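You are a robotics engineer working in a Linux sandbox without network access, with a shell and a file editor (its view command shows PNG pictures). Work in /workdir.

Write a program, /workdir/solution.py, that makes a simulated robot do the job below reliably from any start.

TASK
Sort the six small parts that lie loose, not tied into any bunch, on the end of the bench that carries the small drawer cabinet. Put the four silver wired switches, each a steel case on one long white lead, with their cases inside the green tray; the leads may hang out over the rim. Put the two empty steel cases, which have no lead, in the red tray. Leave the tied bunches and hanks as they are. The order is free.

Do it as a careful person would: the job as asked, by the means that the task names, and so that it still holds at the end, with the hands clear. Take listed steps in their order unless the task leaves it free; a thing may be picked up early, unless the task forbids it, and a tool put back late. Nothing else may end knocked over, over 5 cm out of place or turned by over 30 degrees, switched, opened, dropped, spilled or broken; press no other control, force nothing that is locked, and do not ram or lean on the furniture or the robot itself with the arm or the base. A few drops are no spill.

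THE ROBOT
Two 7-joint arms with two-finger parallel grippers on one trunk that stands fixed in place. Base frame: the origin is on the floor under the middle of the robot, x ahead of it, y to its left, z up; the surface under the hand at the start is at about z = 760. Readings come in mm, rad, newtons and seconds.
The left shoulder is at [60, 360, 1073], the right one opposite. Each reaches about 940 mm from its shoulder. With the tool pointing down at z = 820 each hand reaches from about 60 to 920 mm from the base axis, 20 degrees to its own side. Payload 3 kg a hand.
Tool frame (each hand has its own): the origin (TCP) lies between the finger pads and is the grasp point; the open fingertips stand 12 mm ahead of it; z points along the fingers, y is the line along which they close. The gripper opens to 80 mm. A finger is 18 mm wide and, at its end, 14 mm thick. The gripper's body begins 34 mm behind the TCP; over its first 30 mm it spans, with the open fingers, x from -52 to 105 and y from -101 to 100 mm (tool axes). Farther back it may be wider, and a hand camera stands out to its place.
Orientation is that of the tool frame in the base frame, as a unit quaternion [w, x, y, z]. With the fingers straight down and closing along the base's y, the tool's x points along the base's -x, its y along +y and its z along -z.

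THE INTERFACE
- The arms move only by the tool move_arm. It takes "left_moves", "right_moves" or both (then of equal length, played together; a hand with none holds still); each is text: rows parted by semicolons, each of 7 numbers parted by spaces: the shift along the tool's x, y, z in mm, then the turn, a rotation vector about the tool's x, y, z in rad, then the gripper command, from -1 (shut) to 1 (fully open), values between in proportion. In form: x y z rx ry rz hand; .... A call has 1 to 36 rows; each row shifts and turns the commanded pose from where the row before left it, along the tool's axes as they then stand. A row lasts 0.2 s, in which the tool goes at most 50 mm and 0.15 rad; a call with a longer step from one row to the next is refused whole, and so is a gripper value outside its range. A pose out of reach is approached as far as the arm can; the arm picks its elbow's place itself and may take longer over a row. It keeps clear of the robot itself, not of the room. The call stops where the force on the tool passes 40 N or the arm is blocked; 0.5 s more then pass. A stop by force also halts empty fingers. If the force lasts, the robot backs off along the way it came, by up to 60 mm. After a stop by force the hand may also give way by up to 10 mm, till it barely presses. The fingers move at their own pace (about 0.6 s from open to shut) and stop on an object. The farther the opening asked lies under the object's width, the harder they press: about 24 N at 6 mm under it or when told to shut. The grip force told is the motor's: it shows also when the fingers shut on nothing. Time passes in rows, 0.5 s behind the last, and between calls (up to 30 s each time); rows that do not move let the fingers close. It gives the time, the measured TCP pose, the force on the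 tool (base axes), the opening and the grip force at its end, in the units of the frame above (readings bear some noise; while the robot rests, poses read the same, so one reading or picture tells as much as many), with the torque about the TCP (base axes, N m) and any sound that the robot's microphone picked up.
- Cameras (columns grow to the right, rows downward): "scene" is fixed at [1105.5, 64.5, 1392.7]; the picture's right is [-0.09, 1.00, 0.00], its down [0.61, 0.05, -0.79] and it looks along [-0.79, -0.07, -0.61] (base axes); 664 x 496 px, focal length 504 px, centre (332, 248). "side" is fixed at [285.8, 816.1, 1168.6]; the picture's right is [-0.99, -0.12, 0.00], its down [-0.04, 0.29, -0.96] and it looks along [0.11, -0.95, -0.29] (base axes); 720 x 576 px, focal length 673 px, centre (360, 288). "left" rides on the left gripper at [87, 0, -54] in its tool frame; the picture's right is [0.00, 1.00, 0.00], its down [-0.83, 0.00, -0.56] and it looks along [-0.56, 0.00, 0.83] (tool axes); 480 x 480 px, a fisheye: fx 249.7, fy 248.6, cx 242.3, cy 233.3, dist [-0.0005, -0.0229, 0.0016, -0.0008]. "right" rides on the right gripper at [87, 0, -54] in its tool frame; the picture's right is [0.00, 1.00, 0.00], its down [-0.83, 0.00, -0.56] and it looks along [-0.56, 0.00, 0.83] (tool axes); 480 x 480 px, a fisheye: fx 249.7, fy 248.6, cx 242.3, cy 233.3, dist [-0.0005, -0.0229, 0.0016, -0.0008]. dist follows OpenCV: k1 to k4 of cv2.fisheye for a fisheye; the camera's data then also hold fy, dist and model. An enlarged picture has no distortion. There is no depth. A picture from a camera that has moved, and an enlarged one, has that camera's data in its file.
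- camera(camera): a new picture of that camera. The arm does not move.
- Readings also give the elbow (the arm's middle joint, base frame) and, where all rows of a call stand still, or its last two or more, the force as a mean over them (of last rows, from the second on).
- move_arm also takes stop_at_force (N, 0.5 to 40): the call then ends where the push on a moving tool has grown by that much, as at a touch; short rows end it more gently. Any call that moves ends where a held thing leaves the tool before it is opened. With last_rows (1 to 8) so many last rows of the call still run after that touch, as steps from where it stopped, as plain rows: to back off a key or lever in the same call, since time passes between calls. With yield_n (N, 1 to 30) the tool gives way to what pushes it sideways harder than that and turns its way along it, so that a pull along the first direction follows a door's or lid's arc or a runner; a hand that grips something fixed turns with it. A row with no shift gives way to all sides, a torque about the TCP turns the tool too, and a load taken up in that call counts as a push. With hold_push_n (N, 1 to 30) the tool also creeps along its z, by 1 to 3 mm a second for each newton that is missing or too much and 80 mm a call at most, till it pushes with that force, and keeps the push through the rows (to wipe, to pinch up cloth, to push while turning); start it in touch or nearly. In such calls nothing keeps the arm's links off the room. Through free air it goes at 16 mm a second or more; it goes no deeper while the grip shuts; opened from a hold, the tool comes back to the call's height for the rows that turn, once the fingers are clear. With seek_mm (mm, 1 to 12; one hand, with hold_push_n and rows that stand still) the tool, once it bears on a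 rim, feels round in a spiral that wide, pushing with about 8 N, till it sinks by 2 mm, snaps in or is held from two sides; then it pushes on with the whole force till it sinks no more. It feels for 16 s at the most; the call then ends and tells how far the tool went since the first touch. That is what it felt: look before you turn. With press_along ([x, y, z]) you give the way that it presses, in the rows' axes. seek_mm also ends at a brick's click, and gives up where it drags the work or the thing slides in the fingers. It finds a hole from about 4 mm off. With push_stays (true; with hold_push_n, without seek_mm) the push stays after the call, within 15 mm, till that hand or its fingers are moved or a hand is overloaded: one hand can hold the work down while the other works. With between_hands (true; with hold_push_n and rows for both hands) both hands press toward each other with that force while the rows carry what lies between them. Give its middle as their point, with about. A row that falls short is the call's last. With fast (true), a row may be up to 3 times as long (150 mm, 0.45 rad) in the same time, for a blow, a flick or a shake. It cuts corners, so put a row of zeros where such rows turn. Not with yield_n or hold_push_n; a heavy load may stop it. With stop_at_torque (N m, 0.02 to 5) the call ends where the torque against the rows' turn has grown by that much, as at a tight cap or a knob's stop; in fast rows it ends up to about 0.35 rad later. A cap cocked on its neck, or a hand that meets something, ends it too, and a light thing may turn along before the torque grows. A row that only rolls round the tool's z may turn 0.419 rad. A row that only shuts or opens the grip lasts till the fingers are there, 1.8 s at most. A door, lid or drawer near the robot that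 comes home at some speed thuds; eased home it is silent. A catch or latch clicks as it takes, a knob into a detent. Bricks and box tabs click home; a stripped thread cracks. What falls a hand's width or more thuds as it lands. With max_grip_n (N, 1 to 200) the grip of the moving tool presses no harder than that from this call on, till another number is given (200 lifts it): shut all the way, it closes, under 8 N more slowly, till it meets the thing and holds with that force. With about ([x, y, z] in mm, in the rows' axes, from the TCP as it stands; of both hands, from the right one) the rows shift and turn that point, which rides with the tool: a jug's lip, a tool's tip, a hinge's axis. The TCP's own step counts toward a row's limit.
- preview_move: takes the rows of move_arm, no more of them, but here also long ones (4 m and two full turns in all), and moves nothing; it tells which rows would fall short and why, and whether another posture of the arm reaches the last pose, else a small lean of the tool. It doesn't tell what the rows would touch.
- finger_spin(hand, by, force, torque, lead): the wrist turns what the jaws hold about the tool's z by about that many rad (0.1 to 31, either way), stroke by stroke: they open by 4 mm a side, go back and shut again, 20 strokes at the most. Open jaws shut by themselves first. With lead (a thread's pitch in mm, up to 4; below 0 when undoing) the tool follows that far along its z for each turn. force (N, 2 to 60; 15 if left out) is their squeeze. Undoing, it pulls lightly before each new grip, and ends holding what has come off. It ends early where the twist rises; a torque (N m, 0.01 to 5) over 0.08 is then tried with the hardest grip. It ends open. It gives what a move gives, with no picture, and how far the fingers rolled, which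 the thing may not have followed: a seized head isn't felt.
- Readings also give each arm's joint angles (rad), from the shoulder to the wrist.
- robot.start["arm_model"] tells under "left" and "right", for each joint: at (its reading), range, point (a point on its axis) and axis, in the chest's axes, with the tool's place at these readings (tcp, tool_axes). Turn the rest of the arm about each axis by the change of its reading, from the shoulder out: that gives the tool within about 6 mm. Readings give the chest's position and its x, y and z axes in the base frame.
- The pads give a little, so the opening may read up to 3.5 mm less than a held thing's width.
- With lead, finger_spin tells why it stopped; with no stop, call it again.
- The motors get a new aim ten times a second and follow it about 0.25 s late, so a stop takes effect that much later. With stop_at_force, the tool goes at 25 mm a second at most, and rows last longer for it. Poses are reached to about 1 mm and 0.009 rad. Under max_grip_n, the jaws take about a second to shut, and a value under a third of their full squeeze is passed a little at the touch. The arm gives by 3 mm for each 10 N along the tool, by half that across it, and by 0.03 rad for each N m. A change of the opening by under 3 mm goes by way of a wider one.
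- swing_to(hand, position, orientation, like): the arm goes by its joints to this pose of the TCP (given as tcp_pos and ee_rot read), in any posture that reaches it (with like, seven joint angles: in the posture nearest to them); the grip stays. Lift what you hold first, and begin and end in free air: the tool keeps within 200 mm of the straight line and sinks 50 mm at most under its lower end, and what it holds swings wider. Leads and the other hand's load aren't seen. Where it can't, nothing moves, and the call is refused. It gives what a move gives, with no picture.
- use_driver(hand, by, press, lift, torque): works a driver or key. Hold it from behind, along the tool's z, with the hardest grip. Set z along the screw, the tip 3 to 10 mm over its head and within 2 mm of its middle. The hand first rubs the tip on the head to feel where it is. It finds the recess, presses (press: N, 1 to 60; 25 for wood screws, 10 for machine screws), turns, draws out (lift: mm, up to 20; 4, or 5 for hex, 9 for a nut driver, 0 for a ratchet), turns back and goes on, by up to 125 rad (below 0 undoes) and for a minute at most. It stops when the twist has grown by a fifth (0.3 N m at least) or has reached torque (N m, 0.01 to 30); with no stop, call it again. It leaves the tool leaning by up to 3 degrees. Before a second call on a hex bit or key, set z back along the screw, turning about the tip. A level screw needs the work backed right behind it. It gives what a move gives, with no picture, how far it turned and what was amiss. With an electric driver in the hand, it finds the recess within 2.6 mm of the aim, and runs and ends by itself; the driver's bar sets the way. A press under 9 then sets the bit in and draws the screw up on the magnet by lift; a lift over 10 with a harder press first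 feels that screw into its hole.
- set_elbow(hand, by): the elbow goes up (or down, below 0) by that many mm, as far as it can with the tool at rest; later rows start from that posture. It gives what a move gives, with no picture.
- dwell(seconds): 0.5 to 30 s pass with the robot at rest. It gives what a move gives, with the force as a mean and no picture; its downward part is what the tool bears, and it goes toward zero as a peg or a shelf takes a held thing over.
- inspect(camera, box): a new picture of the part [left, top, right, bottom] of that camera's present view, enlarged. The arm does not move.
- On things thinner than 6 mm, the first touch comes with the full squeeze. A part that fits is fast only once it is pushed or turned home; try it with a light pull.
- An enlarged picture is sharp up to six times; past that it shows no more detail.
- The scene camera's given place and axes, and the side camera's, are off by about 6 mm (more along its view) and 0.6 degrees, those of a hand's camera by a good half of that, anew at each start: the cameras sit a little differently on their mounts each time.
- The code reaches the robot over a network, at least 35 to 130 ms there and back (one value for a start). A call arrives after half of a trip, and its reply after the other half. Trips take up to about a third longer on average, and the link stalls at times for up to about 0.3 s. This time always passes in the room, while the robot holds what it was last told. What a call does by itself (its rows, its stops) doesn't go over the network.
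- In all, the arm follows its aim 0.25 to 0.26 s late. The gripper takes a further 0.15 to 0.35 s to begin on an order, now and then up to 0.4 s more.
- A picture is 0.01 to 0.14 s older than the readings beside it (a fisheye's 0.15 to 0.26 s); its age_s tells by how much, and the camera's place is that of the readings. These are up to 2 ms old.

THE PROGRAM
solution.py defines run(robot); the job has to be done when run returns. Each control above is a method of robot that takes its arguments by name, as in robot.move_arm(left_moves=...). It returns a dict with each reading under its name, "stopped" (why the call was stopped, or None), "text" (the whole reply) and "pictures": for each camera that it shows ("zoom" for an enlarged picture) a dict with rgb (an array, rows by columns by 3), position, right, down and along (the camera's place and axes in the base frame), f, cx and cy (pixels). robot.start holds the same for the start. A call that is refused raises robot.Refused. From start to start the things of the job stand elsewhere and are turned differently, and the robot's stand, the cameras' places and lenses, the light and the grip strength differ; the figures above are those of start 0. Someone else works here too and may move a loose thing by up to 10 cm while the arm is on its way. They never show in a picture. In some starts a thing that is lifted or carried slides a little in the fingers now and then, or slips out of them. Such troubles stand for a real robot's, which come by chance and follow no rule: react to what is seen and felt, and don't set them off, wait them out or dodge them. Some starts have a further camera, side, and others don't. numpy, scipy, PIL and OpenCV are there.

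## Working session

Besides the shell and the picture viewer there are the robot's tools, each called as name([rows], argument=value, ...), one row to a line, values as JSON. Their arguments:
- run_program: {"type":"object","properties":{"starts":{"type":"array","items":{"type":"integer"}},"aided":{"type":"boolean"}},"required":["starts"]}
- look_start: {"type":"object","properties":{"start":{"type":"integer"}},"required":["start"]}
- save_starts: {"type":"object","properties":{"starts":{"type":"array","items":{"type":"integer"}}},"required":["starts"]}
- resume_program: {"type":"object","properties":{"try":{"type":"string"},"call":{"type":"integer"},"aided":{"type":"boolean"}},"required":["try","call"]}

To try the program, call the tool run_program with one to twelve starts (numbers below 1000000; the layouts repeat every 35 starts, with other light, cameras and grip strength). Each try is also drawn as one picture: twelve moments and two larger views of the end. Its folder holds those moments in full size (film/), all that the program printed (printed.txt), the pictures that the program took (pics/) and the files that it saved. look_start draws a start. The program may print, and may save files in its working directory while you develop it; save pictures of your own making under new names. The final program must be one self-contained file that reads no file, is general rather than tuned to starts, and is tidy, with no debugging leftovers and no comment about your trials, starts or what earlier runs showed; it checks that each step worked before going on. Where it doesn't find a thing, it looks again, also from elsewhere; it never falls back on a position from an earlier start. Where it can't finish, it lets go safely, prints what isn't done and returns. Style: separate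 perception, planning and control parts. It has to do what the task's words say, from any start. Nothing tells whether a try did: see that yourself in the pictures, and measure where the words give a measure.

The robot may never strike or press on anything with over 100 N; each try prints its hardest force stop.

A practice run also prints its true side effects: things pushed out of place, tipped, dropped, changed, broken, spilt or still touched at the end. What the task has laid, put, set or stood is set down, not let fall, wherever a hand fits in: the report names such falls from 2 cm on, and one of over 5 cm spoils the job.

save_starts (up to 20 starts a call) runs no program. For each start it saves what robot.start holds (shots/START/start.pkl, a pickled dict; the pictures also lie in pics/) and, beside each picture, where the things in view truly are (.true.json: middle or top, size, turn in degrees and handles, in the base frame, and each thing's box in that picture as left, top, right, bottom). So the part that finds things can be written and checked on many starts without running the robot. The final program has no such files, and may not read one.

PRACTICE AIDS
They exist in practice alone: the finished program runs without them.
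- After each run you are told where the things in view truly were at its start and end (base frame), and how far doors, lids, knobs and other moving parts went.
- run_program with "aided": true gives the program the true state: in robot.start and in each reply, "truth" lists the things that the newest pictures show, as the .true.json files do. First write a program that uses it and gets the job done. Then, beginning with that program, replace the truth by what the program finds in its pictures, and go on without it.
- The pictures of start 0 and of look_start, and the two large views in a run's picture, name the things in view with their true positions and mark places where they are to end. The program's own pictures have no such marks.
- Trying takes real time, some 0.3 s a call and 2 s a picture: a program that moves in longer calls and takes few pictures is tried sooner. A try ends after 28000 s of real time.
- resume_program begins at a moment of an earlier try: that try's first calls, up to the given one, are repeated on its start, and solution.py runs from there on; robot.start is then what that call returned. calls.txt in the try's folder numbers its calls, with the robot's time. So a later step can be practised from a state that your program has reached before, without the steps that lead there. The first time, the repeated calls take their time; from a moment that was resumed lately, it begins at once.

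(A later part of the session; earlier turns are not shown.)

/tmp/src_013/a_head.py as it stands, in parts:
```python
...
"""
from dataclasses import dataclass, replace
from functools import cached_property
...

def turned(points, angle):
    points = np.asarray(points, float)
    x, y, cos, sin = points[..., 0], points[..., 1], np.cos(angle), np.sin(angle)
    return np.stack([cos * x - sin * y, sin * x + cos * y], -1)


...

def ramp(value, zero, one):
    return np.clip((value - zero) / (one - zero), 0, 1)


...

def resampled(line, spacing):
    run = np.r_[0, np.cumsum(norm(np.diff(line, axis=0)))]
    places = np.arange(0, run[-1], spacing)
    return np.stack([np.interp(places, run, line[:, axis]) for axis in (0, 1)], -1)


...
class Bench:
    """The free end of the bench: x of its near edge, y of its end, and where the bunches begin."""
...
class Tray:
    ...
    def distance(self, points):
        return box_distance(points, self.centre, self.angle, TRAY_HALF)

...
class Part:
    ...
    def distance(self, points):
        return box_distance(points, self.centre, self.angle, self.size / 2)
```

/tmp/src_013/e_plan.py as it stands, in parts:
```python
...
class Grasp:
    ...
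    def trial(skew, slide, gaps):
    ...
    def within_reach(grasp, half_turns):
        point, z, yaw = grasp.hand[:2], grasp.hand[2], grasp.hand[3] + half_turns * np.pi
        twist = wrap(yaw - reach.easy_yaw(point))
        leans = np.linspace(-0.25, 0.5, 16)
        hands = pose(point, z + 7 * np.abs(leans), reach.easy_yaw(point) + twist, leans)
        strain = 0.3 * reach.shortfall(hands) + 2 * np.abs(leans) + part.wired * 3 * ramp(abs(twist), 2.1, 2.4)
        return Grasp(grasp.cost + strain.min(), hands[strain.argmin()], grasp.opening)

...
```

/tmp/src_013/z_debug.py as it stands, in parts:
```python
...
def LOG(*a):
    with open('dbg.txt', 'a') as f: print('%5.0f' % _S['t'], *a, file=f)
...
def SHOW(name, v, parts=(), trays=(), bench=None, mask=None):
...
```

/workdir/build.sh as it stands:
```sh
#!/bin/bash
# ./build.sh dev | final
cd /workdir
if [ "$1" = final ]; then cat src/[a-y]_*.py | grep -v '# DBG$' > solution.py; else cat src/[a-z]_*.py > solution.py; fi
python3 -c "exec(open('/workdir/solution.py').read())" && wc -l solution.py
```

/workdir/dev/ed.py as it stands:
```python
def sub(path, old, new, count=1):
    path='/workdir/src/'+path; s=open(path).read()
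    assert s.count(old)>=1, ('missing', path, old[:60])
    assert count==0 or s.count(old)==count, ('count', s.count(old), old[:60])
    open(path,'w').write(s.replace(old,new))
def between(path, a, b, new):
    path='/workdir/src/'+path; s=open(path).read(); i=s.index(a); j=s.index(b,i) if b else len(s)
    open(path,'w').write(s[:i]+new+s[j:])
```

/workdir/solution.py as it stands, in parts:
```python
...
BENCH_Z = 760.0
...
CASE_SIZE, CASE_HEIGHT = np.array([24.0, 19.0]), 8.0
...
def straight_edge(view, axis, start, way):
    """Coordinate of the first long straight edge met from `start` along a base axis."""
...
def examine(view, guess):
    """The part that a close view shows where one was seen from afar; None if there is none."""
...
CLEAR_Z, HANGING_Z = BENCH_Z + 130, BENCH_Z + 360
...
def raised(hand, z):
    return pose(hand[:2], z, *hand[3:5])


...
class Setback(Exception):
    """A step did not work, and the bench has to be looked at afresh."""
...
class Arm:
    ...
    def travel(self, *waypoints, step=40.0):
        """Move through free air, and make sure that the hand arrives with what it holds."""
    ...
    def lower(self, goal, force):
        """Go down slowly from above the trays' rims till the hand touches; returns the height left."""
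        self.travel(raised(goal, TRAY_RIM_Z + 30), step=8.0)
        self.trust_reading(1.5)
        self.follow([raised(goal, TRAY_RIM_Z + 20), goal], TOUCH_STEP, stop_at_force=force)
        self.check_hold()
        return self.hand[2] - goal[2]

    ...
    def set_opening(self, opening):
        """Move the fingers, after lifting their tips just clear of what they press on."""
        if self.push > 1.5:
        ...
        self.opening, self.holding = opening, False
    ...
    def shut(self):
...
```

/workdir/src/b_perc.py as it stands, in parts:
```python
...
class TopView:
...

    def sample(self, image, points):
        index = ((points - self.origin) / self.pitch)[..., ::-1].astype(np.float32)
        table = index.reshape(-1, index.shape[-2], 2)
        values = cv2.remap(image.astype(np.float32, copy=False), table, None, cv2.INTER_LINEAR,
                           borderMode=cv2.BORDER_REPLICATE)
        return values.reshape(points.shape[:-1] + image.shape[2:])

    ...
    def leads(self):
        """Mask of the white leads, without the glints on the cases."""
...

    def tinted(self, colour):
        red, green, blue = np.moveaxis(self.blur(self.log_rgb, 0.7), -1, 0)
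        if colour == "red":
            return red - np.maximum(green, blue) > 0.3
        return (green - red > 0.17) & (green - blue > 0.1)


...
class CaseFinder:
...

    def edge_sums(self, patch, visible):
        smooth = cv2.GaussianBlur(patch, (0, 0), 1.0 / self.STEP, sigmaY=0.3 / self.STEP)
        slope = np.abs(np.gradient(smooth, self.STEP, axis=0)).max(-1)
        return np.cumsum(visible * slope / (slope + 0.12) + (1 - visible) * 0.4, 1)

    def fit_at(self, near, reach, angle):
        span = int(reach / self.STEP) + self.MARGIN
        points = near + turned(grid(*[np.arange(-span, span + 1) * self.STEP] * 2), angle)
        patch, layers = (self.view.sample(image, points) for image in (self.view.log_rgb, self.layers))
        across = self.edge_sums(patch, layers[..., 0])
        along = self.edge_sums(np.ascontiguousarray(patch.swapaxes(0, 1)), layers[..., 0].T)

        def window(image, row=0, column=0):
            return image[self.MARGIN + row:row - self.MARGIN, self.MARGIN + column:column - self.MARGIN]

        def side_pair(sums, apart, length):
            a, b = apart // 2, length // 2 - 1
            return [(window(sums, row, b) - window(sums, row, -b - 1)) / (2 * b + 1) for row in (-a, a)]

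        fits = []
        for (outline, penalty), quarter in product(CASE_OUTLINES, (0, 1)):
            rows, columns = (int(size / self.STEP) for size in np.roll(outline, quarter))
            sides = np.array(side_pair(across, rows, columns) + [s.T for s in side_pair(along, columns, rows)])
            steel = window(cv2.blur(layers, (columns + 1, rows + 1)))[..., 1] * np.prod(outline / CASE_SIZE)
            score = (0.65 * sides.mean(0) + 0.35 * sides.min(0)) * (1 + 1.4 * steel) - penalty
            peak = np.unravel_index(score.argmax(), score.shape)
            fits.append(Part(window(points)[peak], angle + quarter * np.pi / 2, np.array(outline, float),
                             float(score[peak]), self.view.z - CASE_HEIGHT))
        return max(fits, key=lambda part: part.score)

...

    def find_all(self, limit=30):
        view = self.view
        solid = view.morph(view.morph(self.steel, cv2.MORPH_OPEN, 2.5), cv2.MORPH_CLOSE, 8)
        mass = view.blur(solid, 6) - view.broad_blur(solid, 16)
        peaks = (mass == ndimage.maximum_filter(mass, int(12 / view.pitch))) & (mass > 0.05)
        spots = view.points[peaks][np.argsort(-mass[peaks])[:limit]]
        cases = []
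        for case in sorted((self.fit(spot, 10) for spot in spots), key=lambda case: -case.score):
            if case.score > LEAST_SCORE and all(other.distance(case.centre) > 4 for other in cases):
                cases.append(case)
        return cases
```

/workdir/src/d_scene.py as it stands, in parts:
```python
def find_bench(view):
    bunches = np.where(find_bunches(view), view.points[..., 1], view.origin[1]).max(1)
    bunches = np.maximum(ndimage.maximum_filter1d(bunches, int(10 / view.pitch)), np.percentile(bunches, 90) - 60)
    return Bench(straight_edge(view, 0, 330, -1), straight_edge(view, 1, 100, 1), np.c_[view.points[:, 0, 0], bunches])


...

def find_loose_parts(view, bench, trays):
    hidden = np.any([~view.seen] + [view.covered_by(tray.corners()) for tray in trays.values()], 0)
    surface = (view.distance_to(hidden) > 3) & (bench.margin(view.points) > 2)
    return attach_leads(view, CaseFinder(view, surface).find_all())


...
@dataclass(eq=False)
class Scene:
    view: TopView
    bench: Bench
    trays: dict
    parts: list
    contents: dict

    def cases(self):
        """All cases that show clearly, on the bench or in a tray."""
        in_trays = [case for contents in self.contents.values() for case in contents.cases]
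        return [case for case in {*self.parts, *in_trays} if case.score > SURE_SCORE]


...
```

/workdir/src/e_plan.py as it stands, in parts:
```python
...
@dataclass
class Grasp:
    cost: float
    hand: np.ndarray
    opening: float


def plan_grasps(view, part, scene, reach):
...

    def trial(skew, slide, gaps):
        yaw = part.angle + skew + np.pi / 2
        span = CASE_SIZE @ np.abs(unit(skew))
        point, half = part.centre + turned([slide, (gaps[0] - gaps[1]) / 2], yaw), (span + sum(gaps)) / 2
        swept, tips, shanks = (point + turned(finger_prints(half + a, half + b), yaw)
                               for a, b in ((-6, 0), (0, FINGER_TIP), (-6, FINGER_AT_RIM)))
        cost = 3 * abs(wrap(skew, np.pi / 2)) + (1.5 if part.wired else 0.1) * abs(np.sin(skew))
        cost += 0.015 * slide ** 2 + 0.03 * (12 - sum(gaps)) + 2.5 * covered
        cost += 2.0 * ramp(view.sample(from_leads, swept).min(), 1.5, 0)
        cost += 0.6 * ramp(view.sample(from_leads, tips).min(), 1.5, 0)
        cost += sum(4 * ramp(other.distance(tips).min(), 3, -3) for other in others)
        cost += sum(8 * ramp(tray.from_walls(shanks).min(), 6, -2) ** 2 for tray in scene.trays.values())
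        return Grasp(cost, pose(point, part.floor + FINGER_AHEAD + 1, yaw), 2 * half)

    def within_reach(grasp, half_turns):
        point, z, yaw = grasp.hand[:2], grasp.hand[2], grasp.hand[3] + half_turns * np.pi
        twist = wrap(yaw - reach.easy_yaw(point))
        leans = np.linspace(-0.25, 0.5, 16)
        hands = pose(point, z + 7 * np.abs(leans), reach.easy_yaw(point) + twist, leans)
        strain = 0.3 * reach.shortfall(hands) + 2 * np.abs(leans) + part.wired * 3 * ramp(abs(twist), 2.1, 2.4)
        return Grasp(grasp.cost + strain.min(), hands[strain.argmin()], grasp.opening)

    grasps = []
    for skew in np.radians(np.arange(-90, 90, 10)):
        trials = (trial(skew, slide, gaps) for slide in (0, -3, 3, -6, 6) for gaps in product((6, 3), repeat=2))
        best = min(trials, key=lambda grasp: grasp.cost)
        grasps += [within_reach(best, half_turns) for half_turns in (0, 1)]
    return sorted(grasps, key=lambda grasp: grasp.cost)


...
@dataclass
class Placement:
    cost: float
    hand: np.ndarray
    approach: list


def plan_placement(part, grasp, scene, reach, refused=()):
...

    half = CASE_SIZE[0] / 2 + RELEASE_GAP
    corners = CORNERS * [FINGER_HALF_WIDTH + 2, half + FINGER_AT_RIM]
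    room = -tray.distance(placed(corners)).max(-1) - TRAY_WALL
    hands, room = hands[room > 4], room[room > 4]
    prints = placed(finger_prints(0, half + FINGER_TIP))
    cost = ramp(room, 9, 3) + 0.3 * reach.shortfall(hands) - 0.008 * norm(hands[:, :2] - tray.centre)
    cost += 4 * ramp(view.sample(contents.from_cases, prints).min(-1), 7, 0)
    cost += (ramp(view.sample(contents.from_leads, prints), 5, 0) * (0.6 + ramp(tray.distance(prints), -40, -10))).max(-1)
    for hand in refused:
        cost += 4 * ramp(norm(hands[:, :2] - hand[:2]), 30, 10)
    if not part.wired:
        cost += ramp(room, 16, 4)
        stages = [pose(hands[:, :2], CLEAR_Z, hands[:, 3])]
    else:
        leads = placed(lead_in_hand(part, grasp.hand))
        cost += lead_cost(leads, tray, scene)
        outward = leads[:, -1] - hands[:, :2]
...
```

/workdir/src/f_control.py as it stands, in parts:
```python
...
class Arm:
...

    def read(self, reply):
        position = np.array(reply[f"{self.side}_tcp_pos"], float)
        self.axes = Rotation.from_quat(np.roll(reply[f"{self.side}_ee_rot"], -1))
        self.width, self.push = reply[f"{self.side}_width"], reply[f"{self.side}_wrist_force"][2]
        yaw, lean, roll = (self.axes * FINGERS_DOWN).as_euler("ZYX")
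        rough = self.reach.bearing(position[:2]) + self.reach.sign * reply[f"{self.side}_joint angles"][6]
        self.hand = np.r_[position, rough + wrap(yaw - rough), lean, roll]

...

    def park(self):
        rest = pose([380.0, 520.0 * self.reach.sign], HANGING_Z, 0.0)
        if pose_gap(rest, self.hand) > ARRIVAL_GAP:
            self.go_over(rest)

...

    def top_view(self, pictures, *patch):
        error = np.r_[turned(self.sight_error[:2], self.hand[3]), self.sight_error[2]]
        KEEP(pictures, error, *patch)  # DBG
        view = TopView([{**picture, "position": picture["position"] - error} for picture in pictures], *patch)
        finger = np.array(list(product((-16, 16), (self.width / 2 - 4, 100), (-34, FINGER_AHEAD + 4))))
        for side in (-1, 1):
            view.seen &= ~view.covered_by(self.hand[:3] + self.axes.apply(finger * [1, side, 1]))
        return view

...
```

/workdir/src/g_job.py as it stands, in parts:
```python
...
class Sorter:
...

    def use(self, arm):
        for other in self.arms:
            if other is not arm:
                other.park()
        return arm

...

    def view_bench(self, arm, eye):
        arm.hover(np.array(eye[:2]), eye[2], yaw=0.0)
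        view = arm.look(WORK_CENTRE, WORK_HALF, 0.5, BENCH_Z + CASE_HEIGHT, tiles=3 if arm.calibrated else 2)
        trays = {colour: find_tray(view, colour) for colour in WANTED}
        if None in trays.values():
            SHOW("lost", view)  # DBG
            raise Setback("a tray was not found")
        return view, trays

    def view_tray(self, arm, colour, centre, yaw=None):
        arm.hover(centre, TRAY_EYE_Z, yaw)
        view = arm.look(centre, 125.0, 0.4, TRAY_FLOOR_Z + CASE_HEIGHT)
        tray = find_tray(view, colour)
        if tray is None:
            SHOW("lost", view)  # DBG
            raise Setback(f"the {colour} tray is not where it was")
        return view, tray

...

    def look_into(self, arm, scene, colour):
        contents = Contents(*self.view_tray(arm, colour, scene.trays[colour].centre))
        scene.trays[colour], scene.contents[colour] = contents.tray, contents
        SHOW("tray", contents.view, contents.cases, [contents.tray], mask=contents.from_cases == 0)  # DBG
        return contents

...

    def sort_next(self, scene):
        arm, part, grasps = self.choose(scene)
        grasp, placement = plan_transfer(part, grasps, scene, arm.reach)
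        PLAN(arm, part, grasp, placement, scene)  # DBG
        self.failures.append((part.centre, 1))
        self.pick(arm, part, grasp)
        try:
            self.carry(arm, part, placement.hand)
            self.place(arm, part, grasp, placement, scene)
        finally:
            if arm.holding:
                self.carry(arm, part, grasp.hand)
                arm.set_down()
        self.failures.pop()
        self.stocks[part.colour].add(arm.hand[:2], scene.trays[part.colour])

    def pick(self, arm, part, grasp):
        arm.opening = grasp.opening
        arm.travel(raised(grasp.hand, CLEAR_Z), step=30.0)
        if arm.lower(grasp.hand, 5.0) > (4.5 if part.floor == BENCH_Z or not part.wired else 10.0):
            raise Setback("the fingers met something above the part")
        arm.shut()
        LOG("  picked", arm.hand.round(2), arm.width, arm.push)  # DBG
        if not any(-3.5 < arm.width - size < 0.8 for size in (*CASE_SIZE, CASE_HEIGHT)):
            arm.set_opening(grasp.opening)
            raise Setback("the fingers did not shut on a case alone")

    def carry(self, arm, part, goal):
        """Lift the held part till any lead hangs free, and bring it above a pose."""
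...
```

```bash
cd /workdir; cat > /tmp/e.py <<'E'
exec(open('/workdir/dev/ed.py').read())
def doc(path, head, text):
    indent = ' ' * (len(head) - len(head.lstrip()) + 4)
    sub(path, head + '\n', head + '\n' + indent + '"""' + text + '"""\n')
sub('a_head.py', 'import dataclass, replace', 'import dataclass')
doc('a_head.py', 'def turned(points, angle):', 'Points in the plane, turned about the origin.')
doc('a_head.py', 'def resampled(line, spacing):', 'Evenly spaced points along a line.')
doc('a_head.py', 'def ramp(value, zero, one):', 'Rises evenly from 0 at `zero` to 1 at `one`, and stays level beyond them.')
doc('b_perc.py', '    def sample(self, image, points):', "Values of an image on the view's plane at points given in mm.")
doc('b_perc.py', '    def tinted(self, colour):', 'Mask of what has the colour of the red or of the green tray.')
doc('b_perc.py', '    def edge_sums(self, patch, visible):', "Running sums of edge strength along a patch's rows; what a lead hides counts as middling.")
doc('b_perc.py', '    def fit_at(self, near, reach, angle):', 'The best outline near a point among those with their sides at this angle.')
doc('b_perc.py', '    def find_all(self, limit=30):', 'All cases on the surface, the clearest first.')
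doc('d_scene.py', 'def find_bench(view):', "Outline the bench's free end, on which the loose parts are looked for.")
sub('d_scene.py', '''    return Bench(straight_edge(view, 0, 330, -1), straight_edge(view, 1, 100, 1), np.c_[view.points[:, 0, 0], bunches])
''', '''    near, end = straight_edge(view, 0, 330, -1), straight_edge(view, 1, 100, 1)
    return Bench(near, end, np.c_[view.points[:, 0, 0], bunches])
''')
doc('d_scene.py', 'def find_loose_parts(view, bench, trays):', 'The cases that lie on the bench outside the trays and the bunches, with their leads.')
doc('d_scene.py', 'class Scene:', "One survey: the bench, the parts still to be moved, and by colour the trays and their contents.")
doc('e_plan.py', 'class Grasp:', 'The pose at which the fingers shut, and how wide they stand on the way down.')
doc('e_plan.py', 'class Placement:', 'The pose at which a case is let go, and the poses that lead down to it.')
sub('e_plan.py', '    def trial(skew, slide, gaps):\n', '    def candidate(skew, slide, gaps):\n        """A grasp turned by `skew` and shifted by `slide`, with these gaps beside the case."""\n')
sub('e_plan.py', '''        trials = (trial(skew, slide, gaps) for slide in (0, -3, 3, -6, 6) for gaps in product((6, 3), repeat=2))
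        best = min(trials, key=lambda grasp: grasp.cost)
''', '''        offsets = product((0, -3, 3, -6, 6), product((6, 3), repeat=2))
        best = min((candidate(skew, slide, gaps) for slide, gaps in offsets), key=lambda grasp: grasp.cost)
''')
doc('e_plan.py', '    def within_reach(grasp, half_turns):', 'The grasp with the hand one way round, leaning as little as the arm allows.')
sub('e_plan.py', '''    cost += (ramp(view.sample(contents.from_leads, prints), 5, 0) * (0.6 + ramp(tray.distance(prints), -40, -10))).max(-1)
''', '''    on_leads = ramp(view.sample(contents.from_leads, prints), 5, 0)
    cost += (on_leads * (0.6 + ramp(tray.distance(prints), -40, -10))).max(-1)
''')
doc('f_control.py', '    def read(self, reply):', "Take over a reply's readings; the last joint tells how far round the yaw has gone.")
doc('f_control.py', '    def park(self):', "Move to the side, out of the other arm's way.")
doc('f_control.py', '    def top_view(self, pictures, *patch):', "A top view corrected for the camera's error, with what the fingers cover marked unseen.")
doc('g_job.py', '    def use(self, arm):', 'Clear the space over the bench for one arm.')
doc('g_job.py', '    def view_bench(self, arm, eye):', 'A wide view of the bench, and both trays in it.')
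doc('g_job.py', '    def view_tray(self, arm, colour, centre, yaw=None):', 'A view from straight above a tray, and the tray in it.')
doc('g_job.py', '    def look_into(self, arm, scene, colour):', "Renew the scene's record of a tray and of its contents.")
doc('g_job.py', '    def sort_next(self, scene):', 'Move one part into its tray, or back to where it lay if it cannot be set down there.')
doc('g_job.py', '    def pick(self, arm, part, grasp):', "Take hold of a case, and check by the fingers' opening that nothing else is between them.")
E
python3 /tmp/e.py; ./build.sh final; awk 'length>118{print FILENAME": "FNR": "length}' solution.py; sed -n '/^class Sorter/,$p' solution.py | head -150
```

```text
1231 solution.py
class Sorter:
    """Looks at the bench, moves one part, and looks again, till the trays hold what they should."""

    def __init__(self, robot):
        self.robot = robot
        self.arms = [Arm(robot, "left"), Arm(robot, "right")]
        self.bench = None
        self.stocks = {colour: Stock() for colour in WANTED}
        self.failures = []

    def use(self, arm):
        """Clear the space over the bench for one arm."""
        for other in self.arms:
            if other is not arm:
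                other.park()
        return arm

    def arm_for(self, tray, point):
        """The arm that best reaches both a tray and a point; the other one is parked."""
        points = np.vstack([tray.centre + 25 * unit(np.arange(8) * np.pi / 4), point])
        return self.use(min(self.arms, key=lambda arm: arm.reach.shortfall(
            pose(points, TRAY_FLOOR_Z + FINGER_AHEAD, arm.reach.easy_yaw(points))).max()))

    def tries_at(self, part):
        return sum(weight for point, weight in self.failures if norm(point - part.centre) < 12)

    def view_bench(self, arm, eye):
        """A wide view of the bench, and both trays in it."""
        arm.hover(np.array(eye[:2]), eye[2], yaw=0.0)
        view = arm.look(WORK_CENTRE, WORK_HALF, 0.5, BENCH_Z + CASE_HEIGHT, tiles=3 if arm.calibrated else 2)
        trays = {colour: find_tray(view, colour) for colour in WANTED}
        if None in trays.values():
            raise Setback("a tray was not found")
        return view, trays

    def view_tray(self, arm, colour, centre, yaw=None):
        """A view from straight above a tray, and the tray in it."""
        arm.hover(centre, TRAY_EYE_Z, yaw)
        view = arm.look(centre, 125.0, 0.4, TRAY_FLOOR_Z + CASE_HEIGHT)
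        tray = find_tray(view, colour)
        if tray is None:
            raise Setback(f"the {colour} tray is not where it was")
        return view, tray

    def view_part(self, arm, guess):
        """A close view of a part, and the part as it shows there (None if it does not)."""
        arm.hover(guess.centre, CLOSE_EYE_Z)
        view = arm.look(guess.centre, 55.0, 0.25, guess.floor + CASE_HEIGHT)
        part = examine(view, guess)
        return view, part

    def calibrate(self, arm, centre):
        """Find the camera's errors on the red tray: sideways from a half turn, in height from its size."""
        trays, turns = [], []
        for yaw in arm.reach.bearing(centre) + np.array([np.pi / 2, -np.pi / 2]):
            view, tray = self.view_tray(arm, "red", centre, yaw)
            trays.append(tray)
            turns.append(turned(np.eye(2), arm.hand[3]).T)
        sideways = np.linalg.lstsq(turns[0] - turns[1], trays[0].centre - trays[1].centre, rcond=None)[0]
        height = (view.eye[2] - TRAY_RIM_Z) * (1 - 1 / tray.scale)
        if norm(sideways) > 15:
            raise Setback("the red tray moved while it was measured")
        arm.sight_error, arm.calibrated = np.r_[sideways, height], True

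    def look_into(self, arm, scene, colour):
        """Renew the scene's record of a tray and of its contents."""
        contents = Contents(*self.view_tray(arm, colour, scene.trays[colour].centre))
        scene.trays[colour], scene.contents[colour] = contents.tray, contents
        return contents

    def survey(self, eye):
        """Map the bench and both trays. The scene's parts are those that are to be moved now."""
        arm = self.use(self.arms[0])
        if not arm.calibrated:
            self.calibrate(arm, self.view_bench(arm, eye)[1]["red"].centre)
        view, trays = self.view_bench(arm, eye)
        self.bench = self.bench or find_bench(view)
        loose = [part for part in find_loose_parts(view, self.bench, trays) if self.tries_at(part) < MAX_TRIES]
        scene, fallen = Scene(view, self.bench, trays, loose, {}), []
        sure = [part.colour for part in loose if part.score > SURE_SCORE]
        for colour, stock in self.stocks.items():
            fallen += stock.update(self.look_into(arm, scene, colour), WANTED[colour] - sure.count(colour))
        if len(sure) + sum(len(stock.spots) for stock in self.stocks.values()) < sum(WANTED.values()):
            scene.parts += [part for part in fallen if self.tries_at(part) < MAX_TRIES]
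        return scene

    def choose(self, scene):
        """The part that is safest to take, seen from close by, with its arm and its grasps.

        A close look may show that another part should go first. The chosen one leaves the scene.
        """
        costs, hardships = priorities(scene), {}

        def cost(part):
            return costs[part] + hardships.get(part, 0) + self.tries_at(part)

        while True:
            guess = min(scene.parts, key=cost)
            arm = self.arm_for(scene.trays[guess.colour], guess.centre)
            if not arm.calibrated:
                self.calibrate(arm, scene.trays["red"].centre)
            view, part = self.view_part(arm, guess)
            if part is None:
                self.failures.append((guess.centre, 2 if guess.score > SURE_SCORE else MAX_TRIES))
                raise Setback("no part lies where one was seen")
            grasps, mistaken = plan_grasps(view, part, scene, arm.reach), part.wired != guess.wired
            guess.lead = part.lead = whole_lead(scene.view, guess, part)
            if guess not in hardships:
                costs, hardships[guess] = priorities(scene), max(grasps[0].cost - 0.5, 0)
                if mistaken or min(scene.parts, key=cost) is not guess:
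                    continue
            scene.parts = [other for other in scene.parts if other is not guess and other.score > SURE_SCORE]
            return arm, part, grasps[self.tries_at(guess) // 2 * 2:][:2]

    def sort_next(self, scene):
        """Move one part into its tray, or back to where it lay if it cannot be set down there."""
        arm, part, grasps = self.choose(scene)
        grasp, placement = plan_transfer(part, grasps, scene, arm.reach)
        self.failures.append((part.centre, 1))
        self.pick(arm, part, grasp)
        try:
            self.carry(arm, part, placement.hand)
            self.place(arm, part, grasp, placement, scene)
        finally:
            if arm.holding:
                self.carry(arm, part, grasp.hand)
                arm.set_down()
        self.failures.pop()
        self.stocks[part.colour].add(arm.hand[:2], scene.trays[part.colour])

    def pick(self, arm, part, grasp):
        """Take hold of a case, and check by the fingers' opening that nothing else is between them."""
        arm.opening = grasp.opening
        arm.travel(raised(grasp.hand, CLEAR_Z), step=30.0)
        if arm.lower(grasp.hand, 5.0) > (4.5 if part.floor == BENCH_Z or not part.wired else 10.0):
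            raise Setback("the fingers met something above the part")
        arm.shut()
        if not any(-3.5 < arm.width - size < 0.8 for size in (*CASE_SIZE, CASE_HEIGHT)):
            arm.set_opening(grasp.opening)
            raise Setback("the fingers did not shut on a case alone")

    def carry(self, arm, part, goal):
        """Lift the held part till any lead hangs free, and bring it above a pose."""
        start = arm.command
        if part.wired:
            point = turning_point(start[:2], self.bench, arm.reach)
            before, after = (pose(point, HANGING_Z, arm.reach.nearest_yaw(point, end[3])) for end in (start, goal))
            arm.travel(raised(start, max(start[2], CLEAR_Z)), before, step=20.0)
            arm.travel(after, raised(goal, HANGING_Z), step=30.0)
        else:
```

```bash
cd /workdir; grep -h calibration runs/01[3-8]*/dbg.txt | awk '{gsub(/[\[\]]/," "); printf "%s,%s,%s ", $4,$5,$6}'; echo; cat > /tmp/e.py <<'E'
exec(open('/workdir/dev/ed.py').read())
between('g_job.py', '    def pick(self, arm, part, grasp):', '    def carry(', '''    def pick(self, arm, part, grasp):
        """Take hold of a case, and check by the fingers' opening that nothing else is between them.

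        The camera is calibrated anew after a miss.
        """
        arm.opening = grasp.opening
        arm.travel(raised(grasp.hand, CLEAR_Z), step=30.0)
        propped_up = part.wired and part.floor > BENCH_Z
        if arm.lower(grasp.hand, 5.0) < (10.0 if propped_up else 4.5):
            arm.shut()
        LOG("  picked", arm.hand.round(2), arm.width, arm.push)  # DBG
        if not (arm.holding and any(-3.5 < arm.width - size < 0.8 for size in (*CASE_SIZE, CASE_HEIGHT))):
            arm.set_opening(grasp.opening)
            arm.calibrated = False
            raise Setback("the fingers did not get a clean hold of the case")

''')
sub('g_job.py', 'arm.sight_error, arm.calibrated = np.r_[sideways, height], True', 'arm.sight_error, arm.calibrated = arm.sight_error + np.r_[sideways, height], True')
sub('g_job.py', '''        part = examine(view, guess)
        SHOW("close", view, [part] if part else [])  # DBG
        return view, part
''', '''        return view, EXAMINE(view, guess)  # DBG
        return view, examine(view, guess)
''')
open('/workdir/src/z_debug.py','a').write('''def EXAMINE(view, guess):
    part = examine(view, guess); SHOW("close", view, [part] if part else []); return part
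''')
E
python3 /tmp/e.py; ./build.sh final; cp solution.py dev/final_v1.py
```

```text
2.,-1.3,-3.0 0.2,1.1,7.2 -2.6,2.1,9.6 1.3,2.2,-1.1 0.2,2.,11.2 -1.2,-2.8,1.3 -2.2,2.1,12.0 1.1,3.5,7.2 1.1,-1.1,8.3 -0.6,0.5,-3.4 1.7,3.,-2.4 -4.,0.2,17.5 1.8,-2.2,8.5 -2.,-3.,6.7 2.6,-1.,9.3 -3.6,0.,7.1 -3.1,0.7,4.2 -2.6,1.8,10.1 -0.2,2.6,8.3 1.9,1.7,10.6 -0.8,-1.9,-1.0 -2.3,-0.3,2.2 -0.,1.4,8.5 3.3,-1.2,2.2 -0.3,0.7,3.2 1.7,-0.2,5.8 0.1,-2.6,12.3 -3.8,-1.8,9.0 2.6,0.1,1.3 0.4,-2.1,5.2 0.4,3.5,9.9 2.5,-0.7,7.3 -7.,-3.9,7.0 3.3,-0.8,0.9 1.9,-5.5,10.7 -2.4,1.3,0.3 -0.5,1.,8.8 1.8,1.6,4.2 -0.6,-1.3,6.5 -2.4,1.7,4.8 0.1,-1.1,4.9 
1234 solution.py
```

```bash
cd /workdir; rm -rf runs/00[2-9]* runs/010*; ./build.sh dev
```

```text
1306 solution.py
```

run_program(starts=[47,48,49,50,51,52,53,54], aided=true)

```text
start 47: the program ran to its end; ended at 487 s after 295 calls; force stops 0; side effects: none; picture: runs/019_start47/film.png
truly, at the start (base frame, mm): steel case middle [673.0, 1.0, 764.0], turned -65.0 degrees; red parts tray top [315.0, -17.0, 763.0], turned -176.0 degrees; steel case middle [633.0, 124.0, 764.0], turned 87.0 degrees; wired switch middle [461.0, 168.0, 764.0], turned -66.0 degrees; green parts tray top [334.0, 226.0, 763.0], turned 75.0 degrees; wired switch middle [527.0, 24.0, 764.0], turned -122.0 degrees; wired switch middle [464.0, 58.0, 764.0], turned 155.0 degrees; wired switch middle [611.0, 218.0, 764.0], turned 97.0 degrees; switch lead middle [566.0, -138.0, 773.0]; switch lead middle [474.0, -121.0, 767.0]; switch lead middle [444.0, 186.0, 797.0]; long switch bunch middle [657.0, -293.0, 780.0], turned -90.0 degrees; parts tray middle [334.0, 226.0, 780.0], turned 75.0 degrees; long switch bunch middle [649.0, -399.0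, 779.0], turned -90.0 degrees; thin green wire hank middle [771.0, -238.0, 772.0], turned -90.0 degrees; switch lead middle [515.0, 79.0, 763.0]
truly, at the end (base frame, mm): steel case middle [302.0, -46.0, 768.0], turned 3.0 degrees; red parts tray top [315.0, -17.0, 763.0], turned -176.0 degrees; steel case middle [298.0, 10.0, 768.0], turned 3.0 degrees; wired switch middle [353.0, 214.0, 774.0], turned 61.0 degrees; green parts tray top [334.0, 226.0, 763.0], turned 75.0 degrees; wired switch middle [317.0, 177.0, 775.0], turned -12.0 degrees; wired switch middle [344.0, 261.0, 779.0], turned 147.0 degrees; wired switch middle [328.0, 198.0, 774.0], turned -7.0 degrees; green cord middle [467.0, -620.0, 810.0]; white sleeve bunch middle [489.0, -646.0, 817.0], turned -76.0 degrees; switch lead middle [406.0, 96.0, 784.0]; parts tray middle [315.0, -17.0, 780.0], turned -176.0 degrees; long switch bunch middle [624.0, -482.0, 777.0], turned -90.0 degrees; green cord middle [580.0, -590.0, 777.0]; long switch bunch middle [640.0, -592.0, 781.0], turned -90.0 degrees; long switch bunch middle [649.0, -399.0, 779.0], turned -90.0 degrees
Done: 4 of 4 wired switches were set down in the green tray, and 1 cases show there.
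Done: 2 of 2 empty cases were set down in the red tray, and 2 cases show there.

start 48: the program ran to its end; ended at 423 s after 242 calls; force stops 0; side effects: none; picture: runs/019_start48/film.png
truly, at the start (base frame, mm): steel case middle [605.0, 102.0, 764.0], turned 47.0 degrees; red parts tray top [443.0, -60.0, 763.0], turned -13.0 degrees; steel case middle [347.0, -165.0, 764.0], turned -105.0 degrees; wired switch middle [554.0, 64.0, 764.0], turned 166.0 degrees; green parts tray top [306.0, 173.0, 763.0], turned -50.0 degrees; wired switch middle [509.0, 55.0, 764.0], turned -99.0 degrees; wired switch middle [292.0, -26.0, 764.0], turned 147.0 degrees; wired switch middle [473.0, 201.0, 772.0], turned -42.0 degrees; switch lead middle [551.0, -120.0, 769.0]; switch lead middle [562.0, -87.0, 765.0]; long switch bunch middle [607.0, -343.0, 780.0], turned -90.0 degrees; parts tray middle [443.0, -60.0, 780.0], turned -13.0 degrees; thin green wire hank middle [721.0, -288.0, 772.0], turned -90.0 degrees; long switch bunch middle [704.0, -408.0, 786.0], turned -90.0 degrees; switch lead middle [293.0, -199.0, 777.0]; long switch bunch middle [599.0, -449.0, 779.0], turned -90.0 degrees
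truly, at the end (base frame, mm): steel case middle [449.0, -89.0, 768.0], turned -12.0 degrees; red parts tray top [443.0, -60.0, 763.0], turned -13.0 degrees; steel case middle [460.0, -38.0, 768.0], turned 169.0 degrees; wired switch middle [311.0, 158.0, 773.0], turned -97.0 degrees; green parts tray top [307.0, 174.0, 763.0], turned -50.0 degrees; wired switch middle [268.0, 168.0, 770.0], turned -54.0 degrees; wired switch middle [277.0, 221.0, 769.0], turned -141.0 degrees; wired switch middle [293.0, 185.0, 769.0], turned -80.0 degrees; green cord middle [417.0, -670.0, 810.0]; parts tray middle [443.0, -60.0, 780.0], turned -13.0 degrees; white sleeve bunch middle [439.0, -696.0, 817.0], turned -76.0 degrees; long switch bunch middle [574.0, -532.0, 777.0], turned -90.0 degrees; switch lead middle [408.0, 106.0, 796.0]; long switch bunch middle [599.0, -449.0, 779.0], turned -90.0 degrees; green cord middle [530.0, -640.0, 777.0]; long switch bunch middle [590.0, -642.0, 781.0], turned -90.0 degrees
truly, parts that move: third second small parts cabinet drawer slides from 0 (shut) to 125 (open) mm: 0 at the start, 0 to 0 on the way, 0 at the end
Done: 4 of 4 wired switches were set down in the green tray, and 4 cases show there.
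Done: 2 of 2 empty cases were set down in the red tray, and 2 cases show there.

start 49: the program ran to its end; ended at 588 s after 344 calls; force stops 0; side effects: none; picture: runs/019_start49/film.png
truly, at the start (base frame, mm): steel case middle [769.0, 30.0, 764.0], turned 102.0 degrees; red parts tray top [281.0, -18.0, 763.0], turned -161.0 degrees; steel case middle [423.0, -54.0, 764.0], turned 102.0 degrees; wired switch middle [411.0, 265.0, 764.0], turned 128.0 degrees; green parts tray top [284.0, 227.0, 763.0], turned -122.0 degrees; wired switch middle [473.0, -8.0, 764.0], turned -106.0 degrees; wired switch middle [454.0, 148.0, 764.0], turned -101.0 degrees; wired switch middle [562.0, 214.0, 764.0], turned 92.0 degrees; switch lead middle [391.0, 198.0, 797.0]; green cord middle [417.0, -620.0, 810.0]; white sleeve bunch middle [439.0, -646.0, 817.0], turned -76.0 degrees; parts tray middle [284.0, 227.0, 780.0], turned -122.0 degrees; green cord middle [530.0, -590.0, 777.0]; long switch bunch middle [590.0, -592.0, 781.0], turned -90.0 degrees; switch lead middle [398.0, 100.0, 763.0]; long switch bunch middle [574.0, -482.0, 777.0], turned -90.0 degrees
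truly, at the end (base frame, mm): steel case middle [282.0, -38.0, 768.0], turned 15.0 degrees; red parts tray top [281.0, -17.0, 763.0], turned -162.0 degrees; steel case middle [235.0, -30.0, 768.0], turned 110.0 degrees; wired switch middle [244.0, 233.0, 770.0], turned -125.0 degrees; green parts tray top [284.0, 228.0, 763.0], turned -122.0 degrees; wired switch middle [289.0, 236.0, 777.0], turned -39.0 degrees; wired switch middle [273.0, 204.0, 773.0], turned -14.0 degrees; wired switch middle [267.0, 281.0, 779.0], turned 136.0 degrees; green cord middle [417.0, -620.0, 810.0]; white sleeve bunch middle [439.0, -646.0, 817.0], turned -76.0 degrees; switch lead middle [290.0, 106.0, 793.0]; parts tray middle [281.0, -17.0, 780.0], turned -162.0 degrees; long switch bunch middle [574.0, -482.0, 777.0], turned -90.0 degrees; green cord middle [530.0, -590.0, 777.0]; long switch bunch middle [590.0, -592.0, 781.0], turned -90.0 degrees; switch lead middle [390.0, 174.0, 783.0]
truly, parts that move: third second small parts cabinet drawer slides from 0 (shut) to 125 (open) mm: 0 at the start, 0 to 0 on the way, 0 at the end; second second small parts cabinet drawer slides from 0 (shut) to 125 (open) mm: 0 at the start, 0 to 0 on the way, 0 at the end; third third small parts cabinet drawer slides from 0 (shut) to 125 (open) mm: 0 at the start, 0 to 0 on the way, 0 at the end; second third small parts cabinet drawer slides from 0 (shut) to 125 (open) mm: 0 at the start, 0 to 0 on the way, 0 at the end; bottom second small parts cabinet drawer slides from 0 (shut) to 125 (open) mm: 0 at the start, 0 to 0 on the way, 0 at the end; bottom third small parts cabinet drawer slides from 0 (shut) to 125 (open) mm: 0 at the start, 0 to 0 on the way, 0 at the end; third left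 small parts cabinet drawer slides from 0 (shut) to 125 (open) mm: 0 at the start, 0 to 0 on the way, 0 at the end; second left small parts cabinet drawer slides from 0 (shut) to 125 (open) mm: 0 at the start, 0 to 0 on the way, 0 at the end
Looking again: the hand did not get where it should.
Done: 4 of 4 wired switches were set down in the green tray, and 3 cases show there.
Done: 2 of 2 empty cases were set down in the red tray, and 2 cases show there.

start 50: the program ran to its end; ended at 469 s after 298 calls; force stops 0; side effects: none; picture: runs/019_start50/film.png
truly, at the start (base frame, mm): steel case middle [715.0, -92.0, 764.0], turned 144.0 degrees; red parts tray top [266.0, -72.0, 763.0], turned 162.0 degrees; steel case middle [649.0, 14.0, 764.0], turned 60.0 degrees; wired switch middle [442.0, 7.0, 764.0], turned 53.0 degrees; green parts tray top [303.0, 163.0, 763.0], turned -126.0 degrees; wired switch middle [505.0, 210.0, 764.0], turned -10.0 degrees; wired switch middle [500.0, -80.0, 764.0], turned -133.0 degrees; wired switch middle [407.0, -30.0, 765.0], turned 120.0 degrees; switch lead middle [643.0, 231.0, 761.0]; switch lead middle [550.0, -250.0, 774.0]; thin green wire hank middle [721.0, -287.0, 772.0], turned -90.0 degrees; long switch bunch middle [607.0, -342.0, 780.0], turned -90.0 degrees; long switch bunch middle [704.0, -408.0, 786.0], turned -90.0 degrees; parts tray middle [303.0, 163.0, 780.0], turned -126.0 degrees; long switch bunch middle [599.0, -449.0, 779.0], turned -90.0 degrees; switch lead middle [450.0, -144.0, 768.0]
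truly, at the end (base frame, mm): steel case middle [287.0, -50.0, 768.0], turned 161.0 degrees; red parts tray top [266.0, -72.0, 763.0], turned 162.0 degrees; steel case middle [251.0, -87.0, 768.0], turned -20.0 degrees; wired switch middle [309.0, 200.0, 775.0], turned 151.0 degrees; green parts tray top [306.0, 168.0, 763.0], turned -126.0 degrees; wired switch middle [275.0, 145.0, 768.0], turned -9.0 degrees; wired switch middle [302.0, 173.0, 770.0], turned -64.0 degrees; wired switch middle [310.0, 145.0, 769.0], turned -125.0 degrees; green cord middle [417.0, -670.0, 810.0]; parts tray middle [266.0, -72.0, 780.0], turned 162.0 degrees; white sleeve bunch middle [439.0, -696.0, 817.0], turned -76.0 degrees; long switch bunch middle [574.0, -532.0, 777.0], turned -90.0 degrees; switch lead middle [460.0, 62.0, 776.0]; long switch bunch middle [599.0, -449.0, 779.0], turned -90.0 degrees; green cord middle [530.0, -640.0, 777.0]; long switch bunch middle [590.0, -642.0, 781.0], turned -90.0 degrees
truly, parts that move: third right small parts cabinet drawer slides from 0 (shut) to 125 (open) mm: 0 at the start, 0 to 0 on the way, 0 at the end; second right small parts cabinet drawer slides from 0 (shut) to 125 (open) mm: 0 at the start, 0 to 0 on the way, 0 at the end; bottom right small parts cabinet drawer slides from 0 (shut) to 125 (open) mm: 0 at the start, 0 to 0 on the way, 0 at the end; top right small parts cabinet drawer slides from 0 (shut) to 125 (open) mm: 0 at the start, 0 to 0 on the way, 0 at the end; third third small parts cabinet drawer slides from 0 (shut) to 125 (open) mm: 0 at the start, 0 to 0 on the way, 0 at the end; second third small parts cabinet drawer slides from 0 (shut) to 125 (open) mm: 0 at the start, 0 to 0 on the way, 0 at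 the end; bottom third small parts cabinet drawer slides from 0 (shut) to 125 (open) mm: 0 at the start, 0 to 0 on the way, 0 at the end; third second small parts cabinet drawer slides from 0 (shut) to 125 (open) mm: 0 at the start, 0 to 0 on the way, 0 at the end
Done: 4 of 4 wired switches were set down in the green tray, and 3 cases show there.
Done: 2 of 2 empty cases were set down in the red tray, and 2 cases show there.

start 51: the program ran to its end; ended at 369 s after 244 calls; force stops 0; side effects: none; picture: runs/019_start51/film.png
truly, at the start (base frame, mm): steel case middle [586.0, -7.0, 764.0], turned -133.0 degrees; red parts tray top [268.0, -133.0, 763.0], turned -1.0 degrees; steel case middle [629.0, -155.0, 764.0], turned -142.0 degrees; wired switch middle [422.0, -58.0, 764.0], turned 82.0 degrees; green parts tray top [347.0, 87.0, 763.0], turned -163.0 degrees; wired switch middle [515.0, -82.0, 764.0], turned 172.0 degrees; wired switch middle [503.0, 56.0, 764.0], turned 75.0 degrees; wired switch middle [294.0, -37.0, 764.0], turned -55.0 degrees; switch lead middle [425.0, 70.0, 794.0]; parts tray middle [347.0, 87.0, 780.0], turned -163.0 degrees; switch lead middle [527.0, -270.0, 772.0]; switch lead middle [462.0, -67.0, 763.0]; switch lead middle [393.0, -179.0, 768.0]; long switch bunch middle [607.0, -393.0, 780.0], turned -90.0 degrees; long switch bunch middle [599.0, -499.0, 779.0], turned -90.0 degrees; parts tray middle [268.0, -133.0, 780.0], turned -1.0 degrees
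truly, at the end (base frame, mm): steel case middle [256.0, -108.0, 768.0], turned 179.0 degrees; red parts tray top [269.0, -134.0, 763.0], turned -2.0 degrees; steel case middle [257.0, -161.0, 768.0], turned 179.0 degrees; wired switch middle [347.0, 98.0, 771.0], turned -158.0 degrees; green parts tray top [349.0, 87.0, 763.0], turned -164.0 degrees; wired switch middle [307.0, 67.0, 768.0], turned -64.0 degrees; wired switch middle [315.0, 109.0, 769.0], turned -161.0 degrees; wired switch middle [370.0, 64.0, 785.0], turned 7.0 degrees; parts tray middle [269.0, -134.0, 780.0], turned -2.0 degrees; green cord middle [417.0, -720.0, 810.0]; long switch bunch middle [574.0, -582.0, 777.0], turned -90.0 degrees; long switch bunch middle [599.0, -499.0, 779.0], turned -90.0 degrees; white sleeve bunch middle [439.0, -746.0, 817.0], turned -76.0 degrees; long switch bunch middle [607.0, -393.0, 780.0], turned -90.0 degrees; green cord middle [530.0, -690.0, 777.0]; long switch bunch middle [590.0, -692.0, 781.0], turned -90.0 degrees
Done: 4 of 4 wired switches were set down in the green tray, and 4 cases show there.
Done: 2 of 2 empty cases were set down in the red tray, and 2 cases show there.

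start 52: the program ran to its end; ended at 427 s after 246 calls; force stops 0; side effects: none; picture: runs/019_start52/film.png
truly, at the start (base frame, mm): steel case middle [642.0, 67.0, 764.0], turned 174.0 degrees; red parts tray top [358.0, -34.0, 763.0], turned 8.0 degrees; steel case middle [404.0, -146.0, 764.0], turned 84.0 degrees; wired switch middle [492.0, 231.0, 764.0], turned 153.0 degrees; green parts tray top [289.0, 208.0, 763.0], turned 129.0 degrees; wired switch middle [534.0, 254.0, 764.0], turned -137.0 degrees; wired switch middle [517.0, 25.0, 764.0], turned 32.0 degrees; wired switch middle [460.0, 136.0, 766.0], turned -83.0 degrees; switch lead middle [487.0, 50.0, 763.0]; parts tray middle [358.0, -34.0, 780.0], turned 8.0 degrees; switch lead middle [550.0, 80.0, 763.0]; switch lead middle [621.0, 97.0, 765.0]; parts tray middle [289.0, 208.0, 780.0], turned 129.0 degrees; long switch bunch middle [607.0, -293.0, 780.0], turned -90.0 degrees; switch lead middle [631.0, 167.0, 771.0]; thin green wire hank middle [721.0, -238.0, 772.0], turned -90.0 degrees
truly, at the end (base frame, mm): steel case middle [366.0, -6.0, 768.0], turned -174.0 degrees; red parts tray top [358.0, -34.0, 763.0], turned 8.0 degrees; steel case middle [374.0, -59.0, 768.0], turned 7.0 degrees; wired switch middle [288.0, 242.0, 771.0], turned 159.0 degrees; green parts tray top [291.0, 209.0, 764.0], turned 127.0 degrees; wired switch middle [295.0, 183.0, 774.0], turned -75.0 degrees; wired switch middle [255.0, 204.0, 769.0], turned -45.0 degrees; wired switch middle [259.0, 241.0, 768.0], turned -141.0 degrees; green cord middle [417.0, -620.0, 810.0]; white sleeve bunch middle [439.0, -646.0, 817.0], turned -76.0 degrees; parts tray middle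 [358.0, -34.0, 780.0], turned 8.0 degrees; switch lead middle [309.0, 66.0, 795.0]; switch lead middle [377.0, 120.0, 796.0]; switch lead middle [338.0, 117.0, 793.0]; long switch bunch middle [574.0, -482.0, 777.0], turned -90.0 degrees; green cord middle [530.0, -590.0, 777.0]
truly, parts that move: third third small parts cabinet drawer slides from 0 (shut) to 125 (open) mm: 0 at the start, 0 to 0 on the way, 0 at the end
Done: 4 of 4 wired switches were set down in the green tray, and 4 cases show there.
Done: 2 of 2 empty cases were set down in the red tray, and 2 cases show there.

start 53: the program ran to its end; ended at 448 s after 297 calls; force stops 0; side effects: none; picture: runs/019_start53/film.png
truly, at the start (base frame, mm): steel case middle [428.0, -144.0, 764.0], turned 92.0 degrees; red parts tray top [322.0, -107.0, 763.0], turned 69.0 degrees; steel case middle [813.0, -139.0, 764.0], turned 41.0 degrees; wired switch middle [506.0, -26.0, 764.0], turned -6.0 degrees; green parts tray top [327.0, 107.0, 763.0], turned -66.0 degrees; wired switch middle [572.0, 143.0, 764.0], turned 172.0 degrees; wired switch middle [453.0, 170.0, 764.0], turned -132.0 degrees; wired switch middle [438.0, 67.0, 766.0], turned -177.0 degrees; switch lead middle [457.0, -106.0, 774.0]; switch lead middle [550.0, -44.0, 763.0]; switch lead middle [446.0, -56.0, 762.0]; switch lead middle [491.0, -3.0, 763.0]; long switch bunch middle [607.0, -393.0, 780.0], turned -90.0 degrees; parts tray middle [322.0, -107.0, 780.0], turned 69.0 degrees; thin green wire hank middle [721.0, -338.0, 772.0], turned -90.0 degrees; parts tray middle [327.0, 107.0, 780.0], turned -66.0 degrees
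truly, at the end (base frame, mm): steel case middle [294.0, -110.0, 768.0], turned 66.0 degrees; red parts tray top [322.0, -107.0, 763.0], turned 69.0 degrees; steel case middle [345.0, -129.0, 768.0], turned 69.0 degrees; wired switch middle [322.0, 130.0, 774.0], turned 153.0 degrees; green parts tray top [328.0, 108.0, 763.0], turned -66.0 degrees; wired switch middle [292.0, 101.0, 769.0], turned -51.0 degrees; wired switch middle [332.0, 64.0, 768.0], turned 35.0 degrees; wired switch middle [354.0, 133.0, 779.0], turned -149.0 degrees; parts tray middle [322.0, -107.0, 780.0], turned 69.0 degrees; switch lead middle [457.0, -7.0, 781.0]; green cord middle [417.0, -720.0, 810.0]; long switch bunch middle [574.0, -582.0, 777.0], turned -90.0 degrees; long switch bunch middle [599.0, -499.0, 779.0], turned -90.0 degrees; white sleeve bunch middle [439.0, -746.0, 817.0], turned -76.0 degrees; switch lead middle [413.0, 116.0, 784.0]; long switch bunch middle [607.0, -393.0, 780.0], turned -90.0 degrees
truly, parts that move: third right small parts cabinet drawer slides from 0 (shut) to 125 (open) mm: 0 at the start, 0 to 0 on the way, 0 at the end; second right small parts cabinet drawer slides from 0 (shut) to 125 (open) mm: 0 at the start, 0 to 0 on the way, 0 at the end; bottom right small parts cabinet drawer slides from 0 (shut) to 125 (open) mm: 0 at the start, 0 to 0 on the way, 0 at the end; top right small parts cabinet drawer slides from 0 (shut) to 125 (open) mm: 0 at the start, 0 to 0 on the way, 0 at the end; third third small parts cabinet drawer slides from 0 (shut) to 125 (open) mm: 0 at the start, 0 to 0 on the way, 0 at the end; second third small parts cabinet drawer slides from 0 (shut) to 125 (open) mm: 0 at the start, 0 to 0 on the way, 0 at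 the end; bottom third small parts cabinet drawer slides from 0 (shut) to 125 (open) mm: 0 at the start, 0 to 0 on the way, 0 at the end; bottom second small parts cabinet drawer slides from 0 (shut) to 125 (open) mm: 0 at the start, 0 to 0 on the way, 0 at the end
Done: 4 of 4 wired switches were set down in the green tray, and 4 cases show there.
Done: 2 of 2 empty cases were set down in the red tray, and 3 cases show there.

start 54: the program ran to its end; ended at 434 s after 242 calls; force stops 0; side effects: none; picture: runs/019_start54/film.png
truly, at the start (base frame, mm): steel case middle [700.0, -126.0, 764.0], turned 155.0 degrees; red parts tray top [301.0, 0.0, 763.0], turned 10.0 degrees; steel case middle [711.0, -68.0, 764.0], turned 145.0 degrees; wired switch middle [527.0, 192.0, 764.0], turned 114.0 degrees; green parts tray top [321.0, 191.0, 763.0], turned -143.0 degrees; wired switch middle [528.0, -42.0, 764.0], turned 155.0 degrees; wired switch middle [452.0, 202.0, 764.0], turned -101.0 degrees; wired switch middle [439.0, -15.0, 766.0], turned -77.0 degrees; switch lead middle [521.0, -227.0, 772.0]; switch lead middle [487.0, 37.0, 763.0]; switch lead middle [504.0, 48.0, 764.0]; switch lead middle [607.0, 35.0, 771.0]; long switch bunch middle [607.0, -293.0, 780.0], turned -90.0 degrees; parts tray middle [321.0, 191.0, 780.0], turned -143.0 degrees; parts tray middle [301.0, 0.0, 780.0], turned 10.0 degrees; thin green wire hank middle [721.0, -238.0, 772.0], turned -90.0 degrees
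truly, at the end (base frame, mm): steel case middle [318.0, -25.0, 768.0], turned -169.0 degrees; red parts tray top [301.0, 0.0, 763.0], turned 10.0 degrees; steel case middle [285.0, 25.0, 768.0], turned 100.0 degrees; wired switch middle [286.0, 208.0, 770.0], turned -146.0 degrees; green parts tray top [323.0, 192.0, 763.0], turned -143.0 degrees; wired switch middle [287.0, 165.0, 771.0], turned -53.0 degrees; wired switch middle [328.0, 160.0, 770.0], turned 31.0 degrees; wired switch middle [313.0, 185.0, 768.0], turned -48.0 degrees; green cord middle [417.0, -620.0, 810.0]; white sleeve bunch middle [439.0, -646.0, 817.0], turned -76.0 degrees; parts tray middle [301.0, 0.0, 780.0], turned 10.0 degrees; long switch bunch middle [574.0, -482.0, 777.0], turned -90.0 degrees; green cord middle [530.0, -590.0, 777.0]; long switch bunch middle [590.0, -592.0, 781.0], turned -90.0 degrees; switch lead middle [445.0, 189.0, 782.0]; parts tray middle [323.0, 192.0, 780.0], turned -143.0 degrees
truly, parts that move: third right small parts cabinet drawer slides from 0 (shut) to 125 (open) mm: 0 at the start, 0 to 0 on the way, 0 at the end; second right small parts cabinet drawer slides from 0 (shut) to 125 (open) mm: 0 at the start, 0 to 0 on the way, 0 at the end; third third small parts cabinet drawer slides from 0 (shut) to 125 (open) mm: 0 at the start, 0 to 0 on the way, 0 at the end; second third small parts cabinet drawer slides from 0 (shut) to 125 (open) mm: 0 at the start, 0 to 0 on the way, 0 at the end
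Done: 4 of 4 wired switches were set down in the green tray, and 4 cases show there.
Done: 2 of 2 empty cases were set down in the red tray, and 2 cases show there.
```

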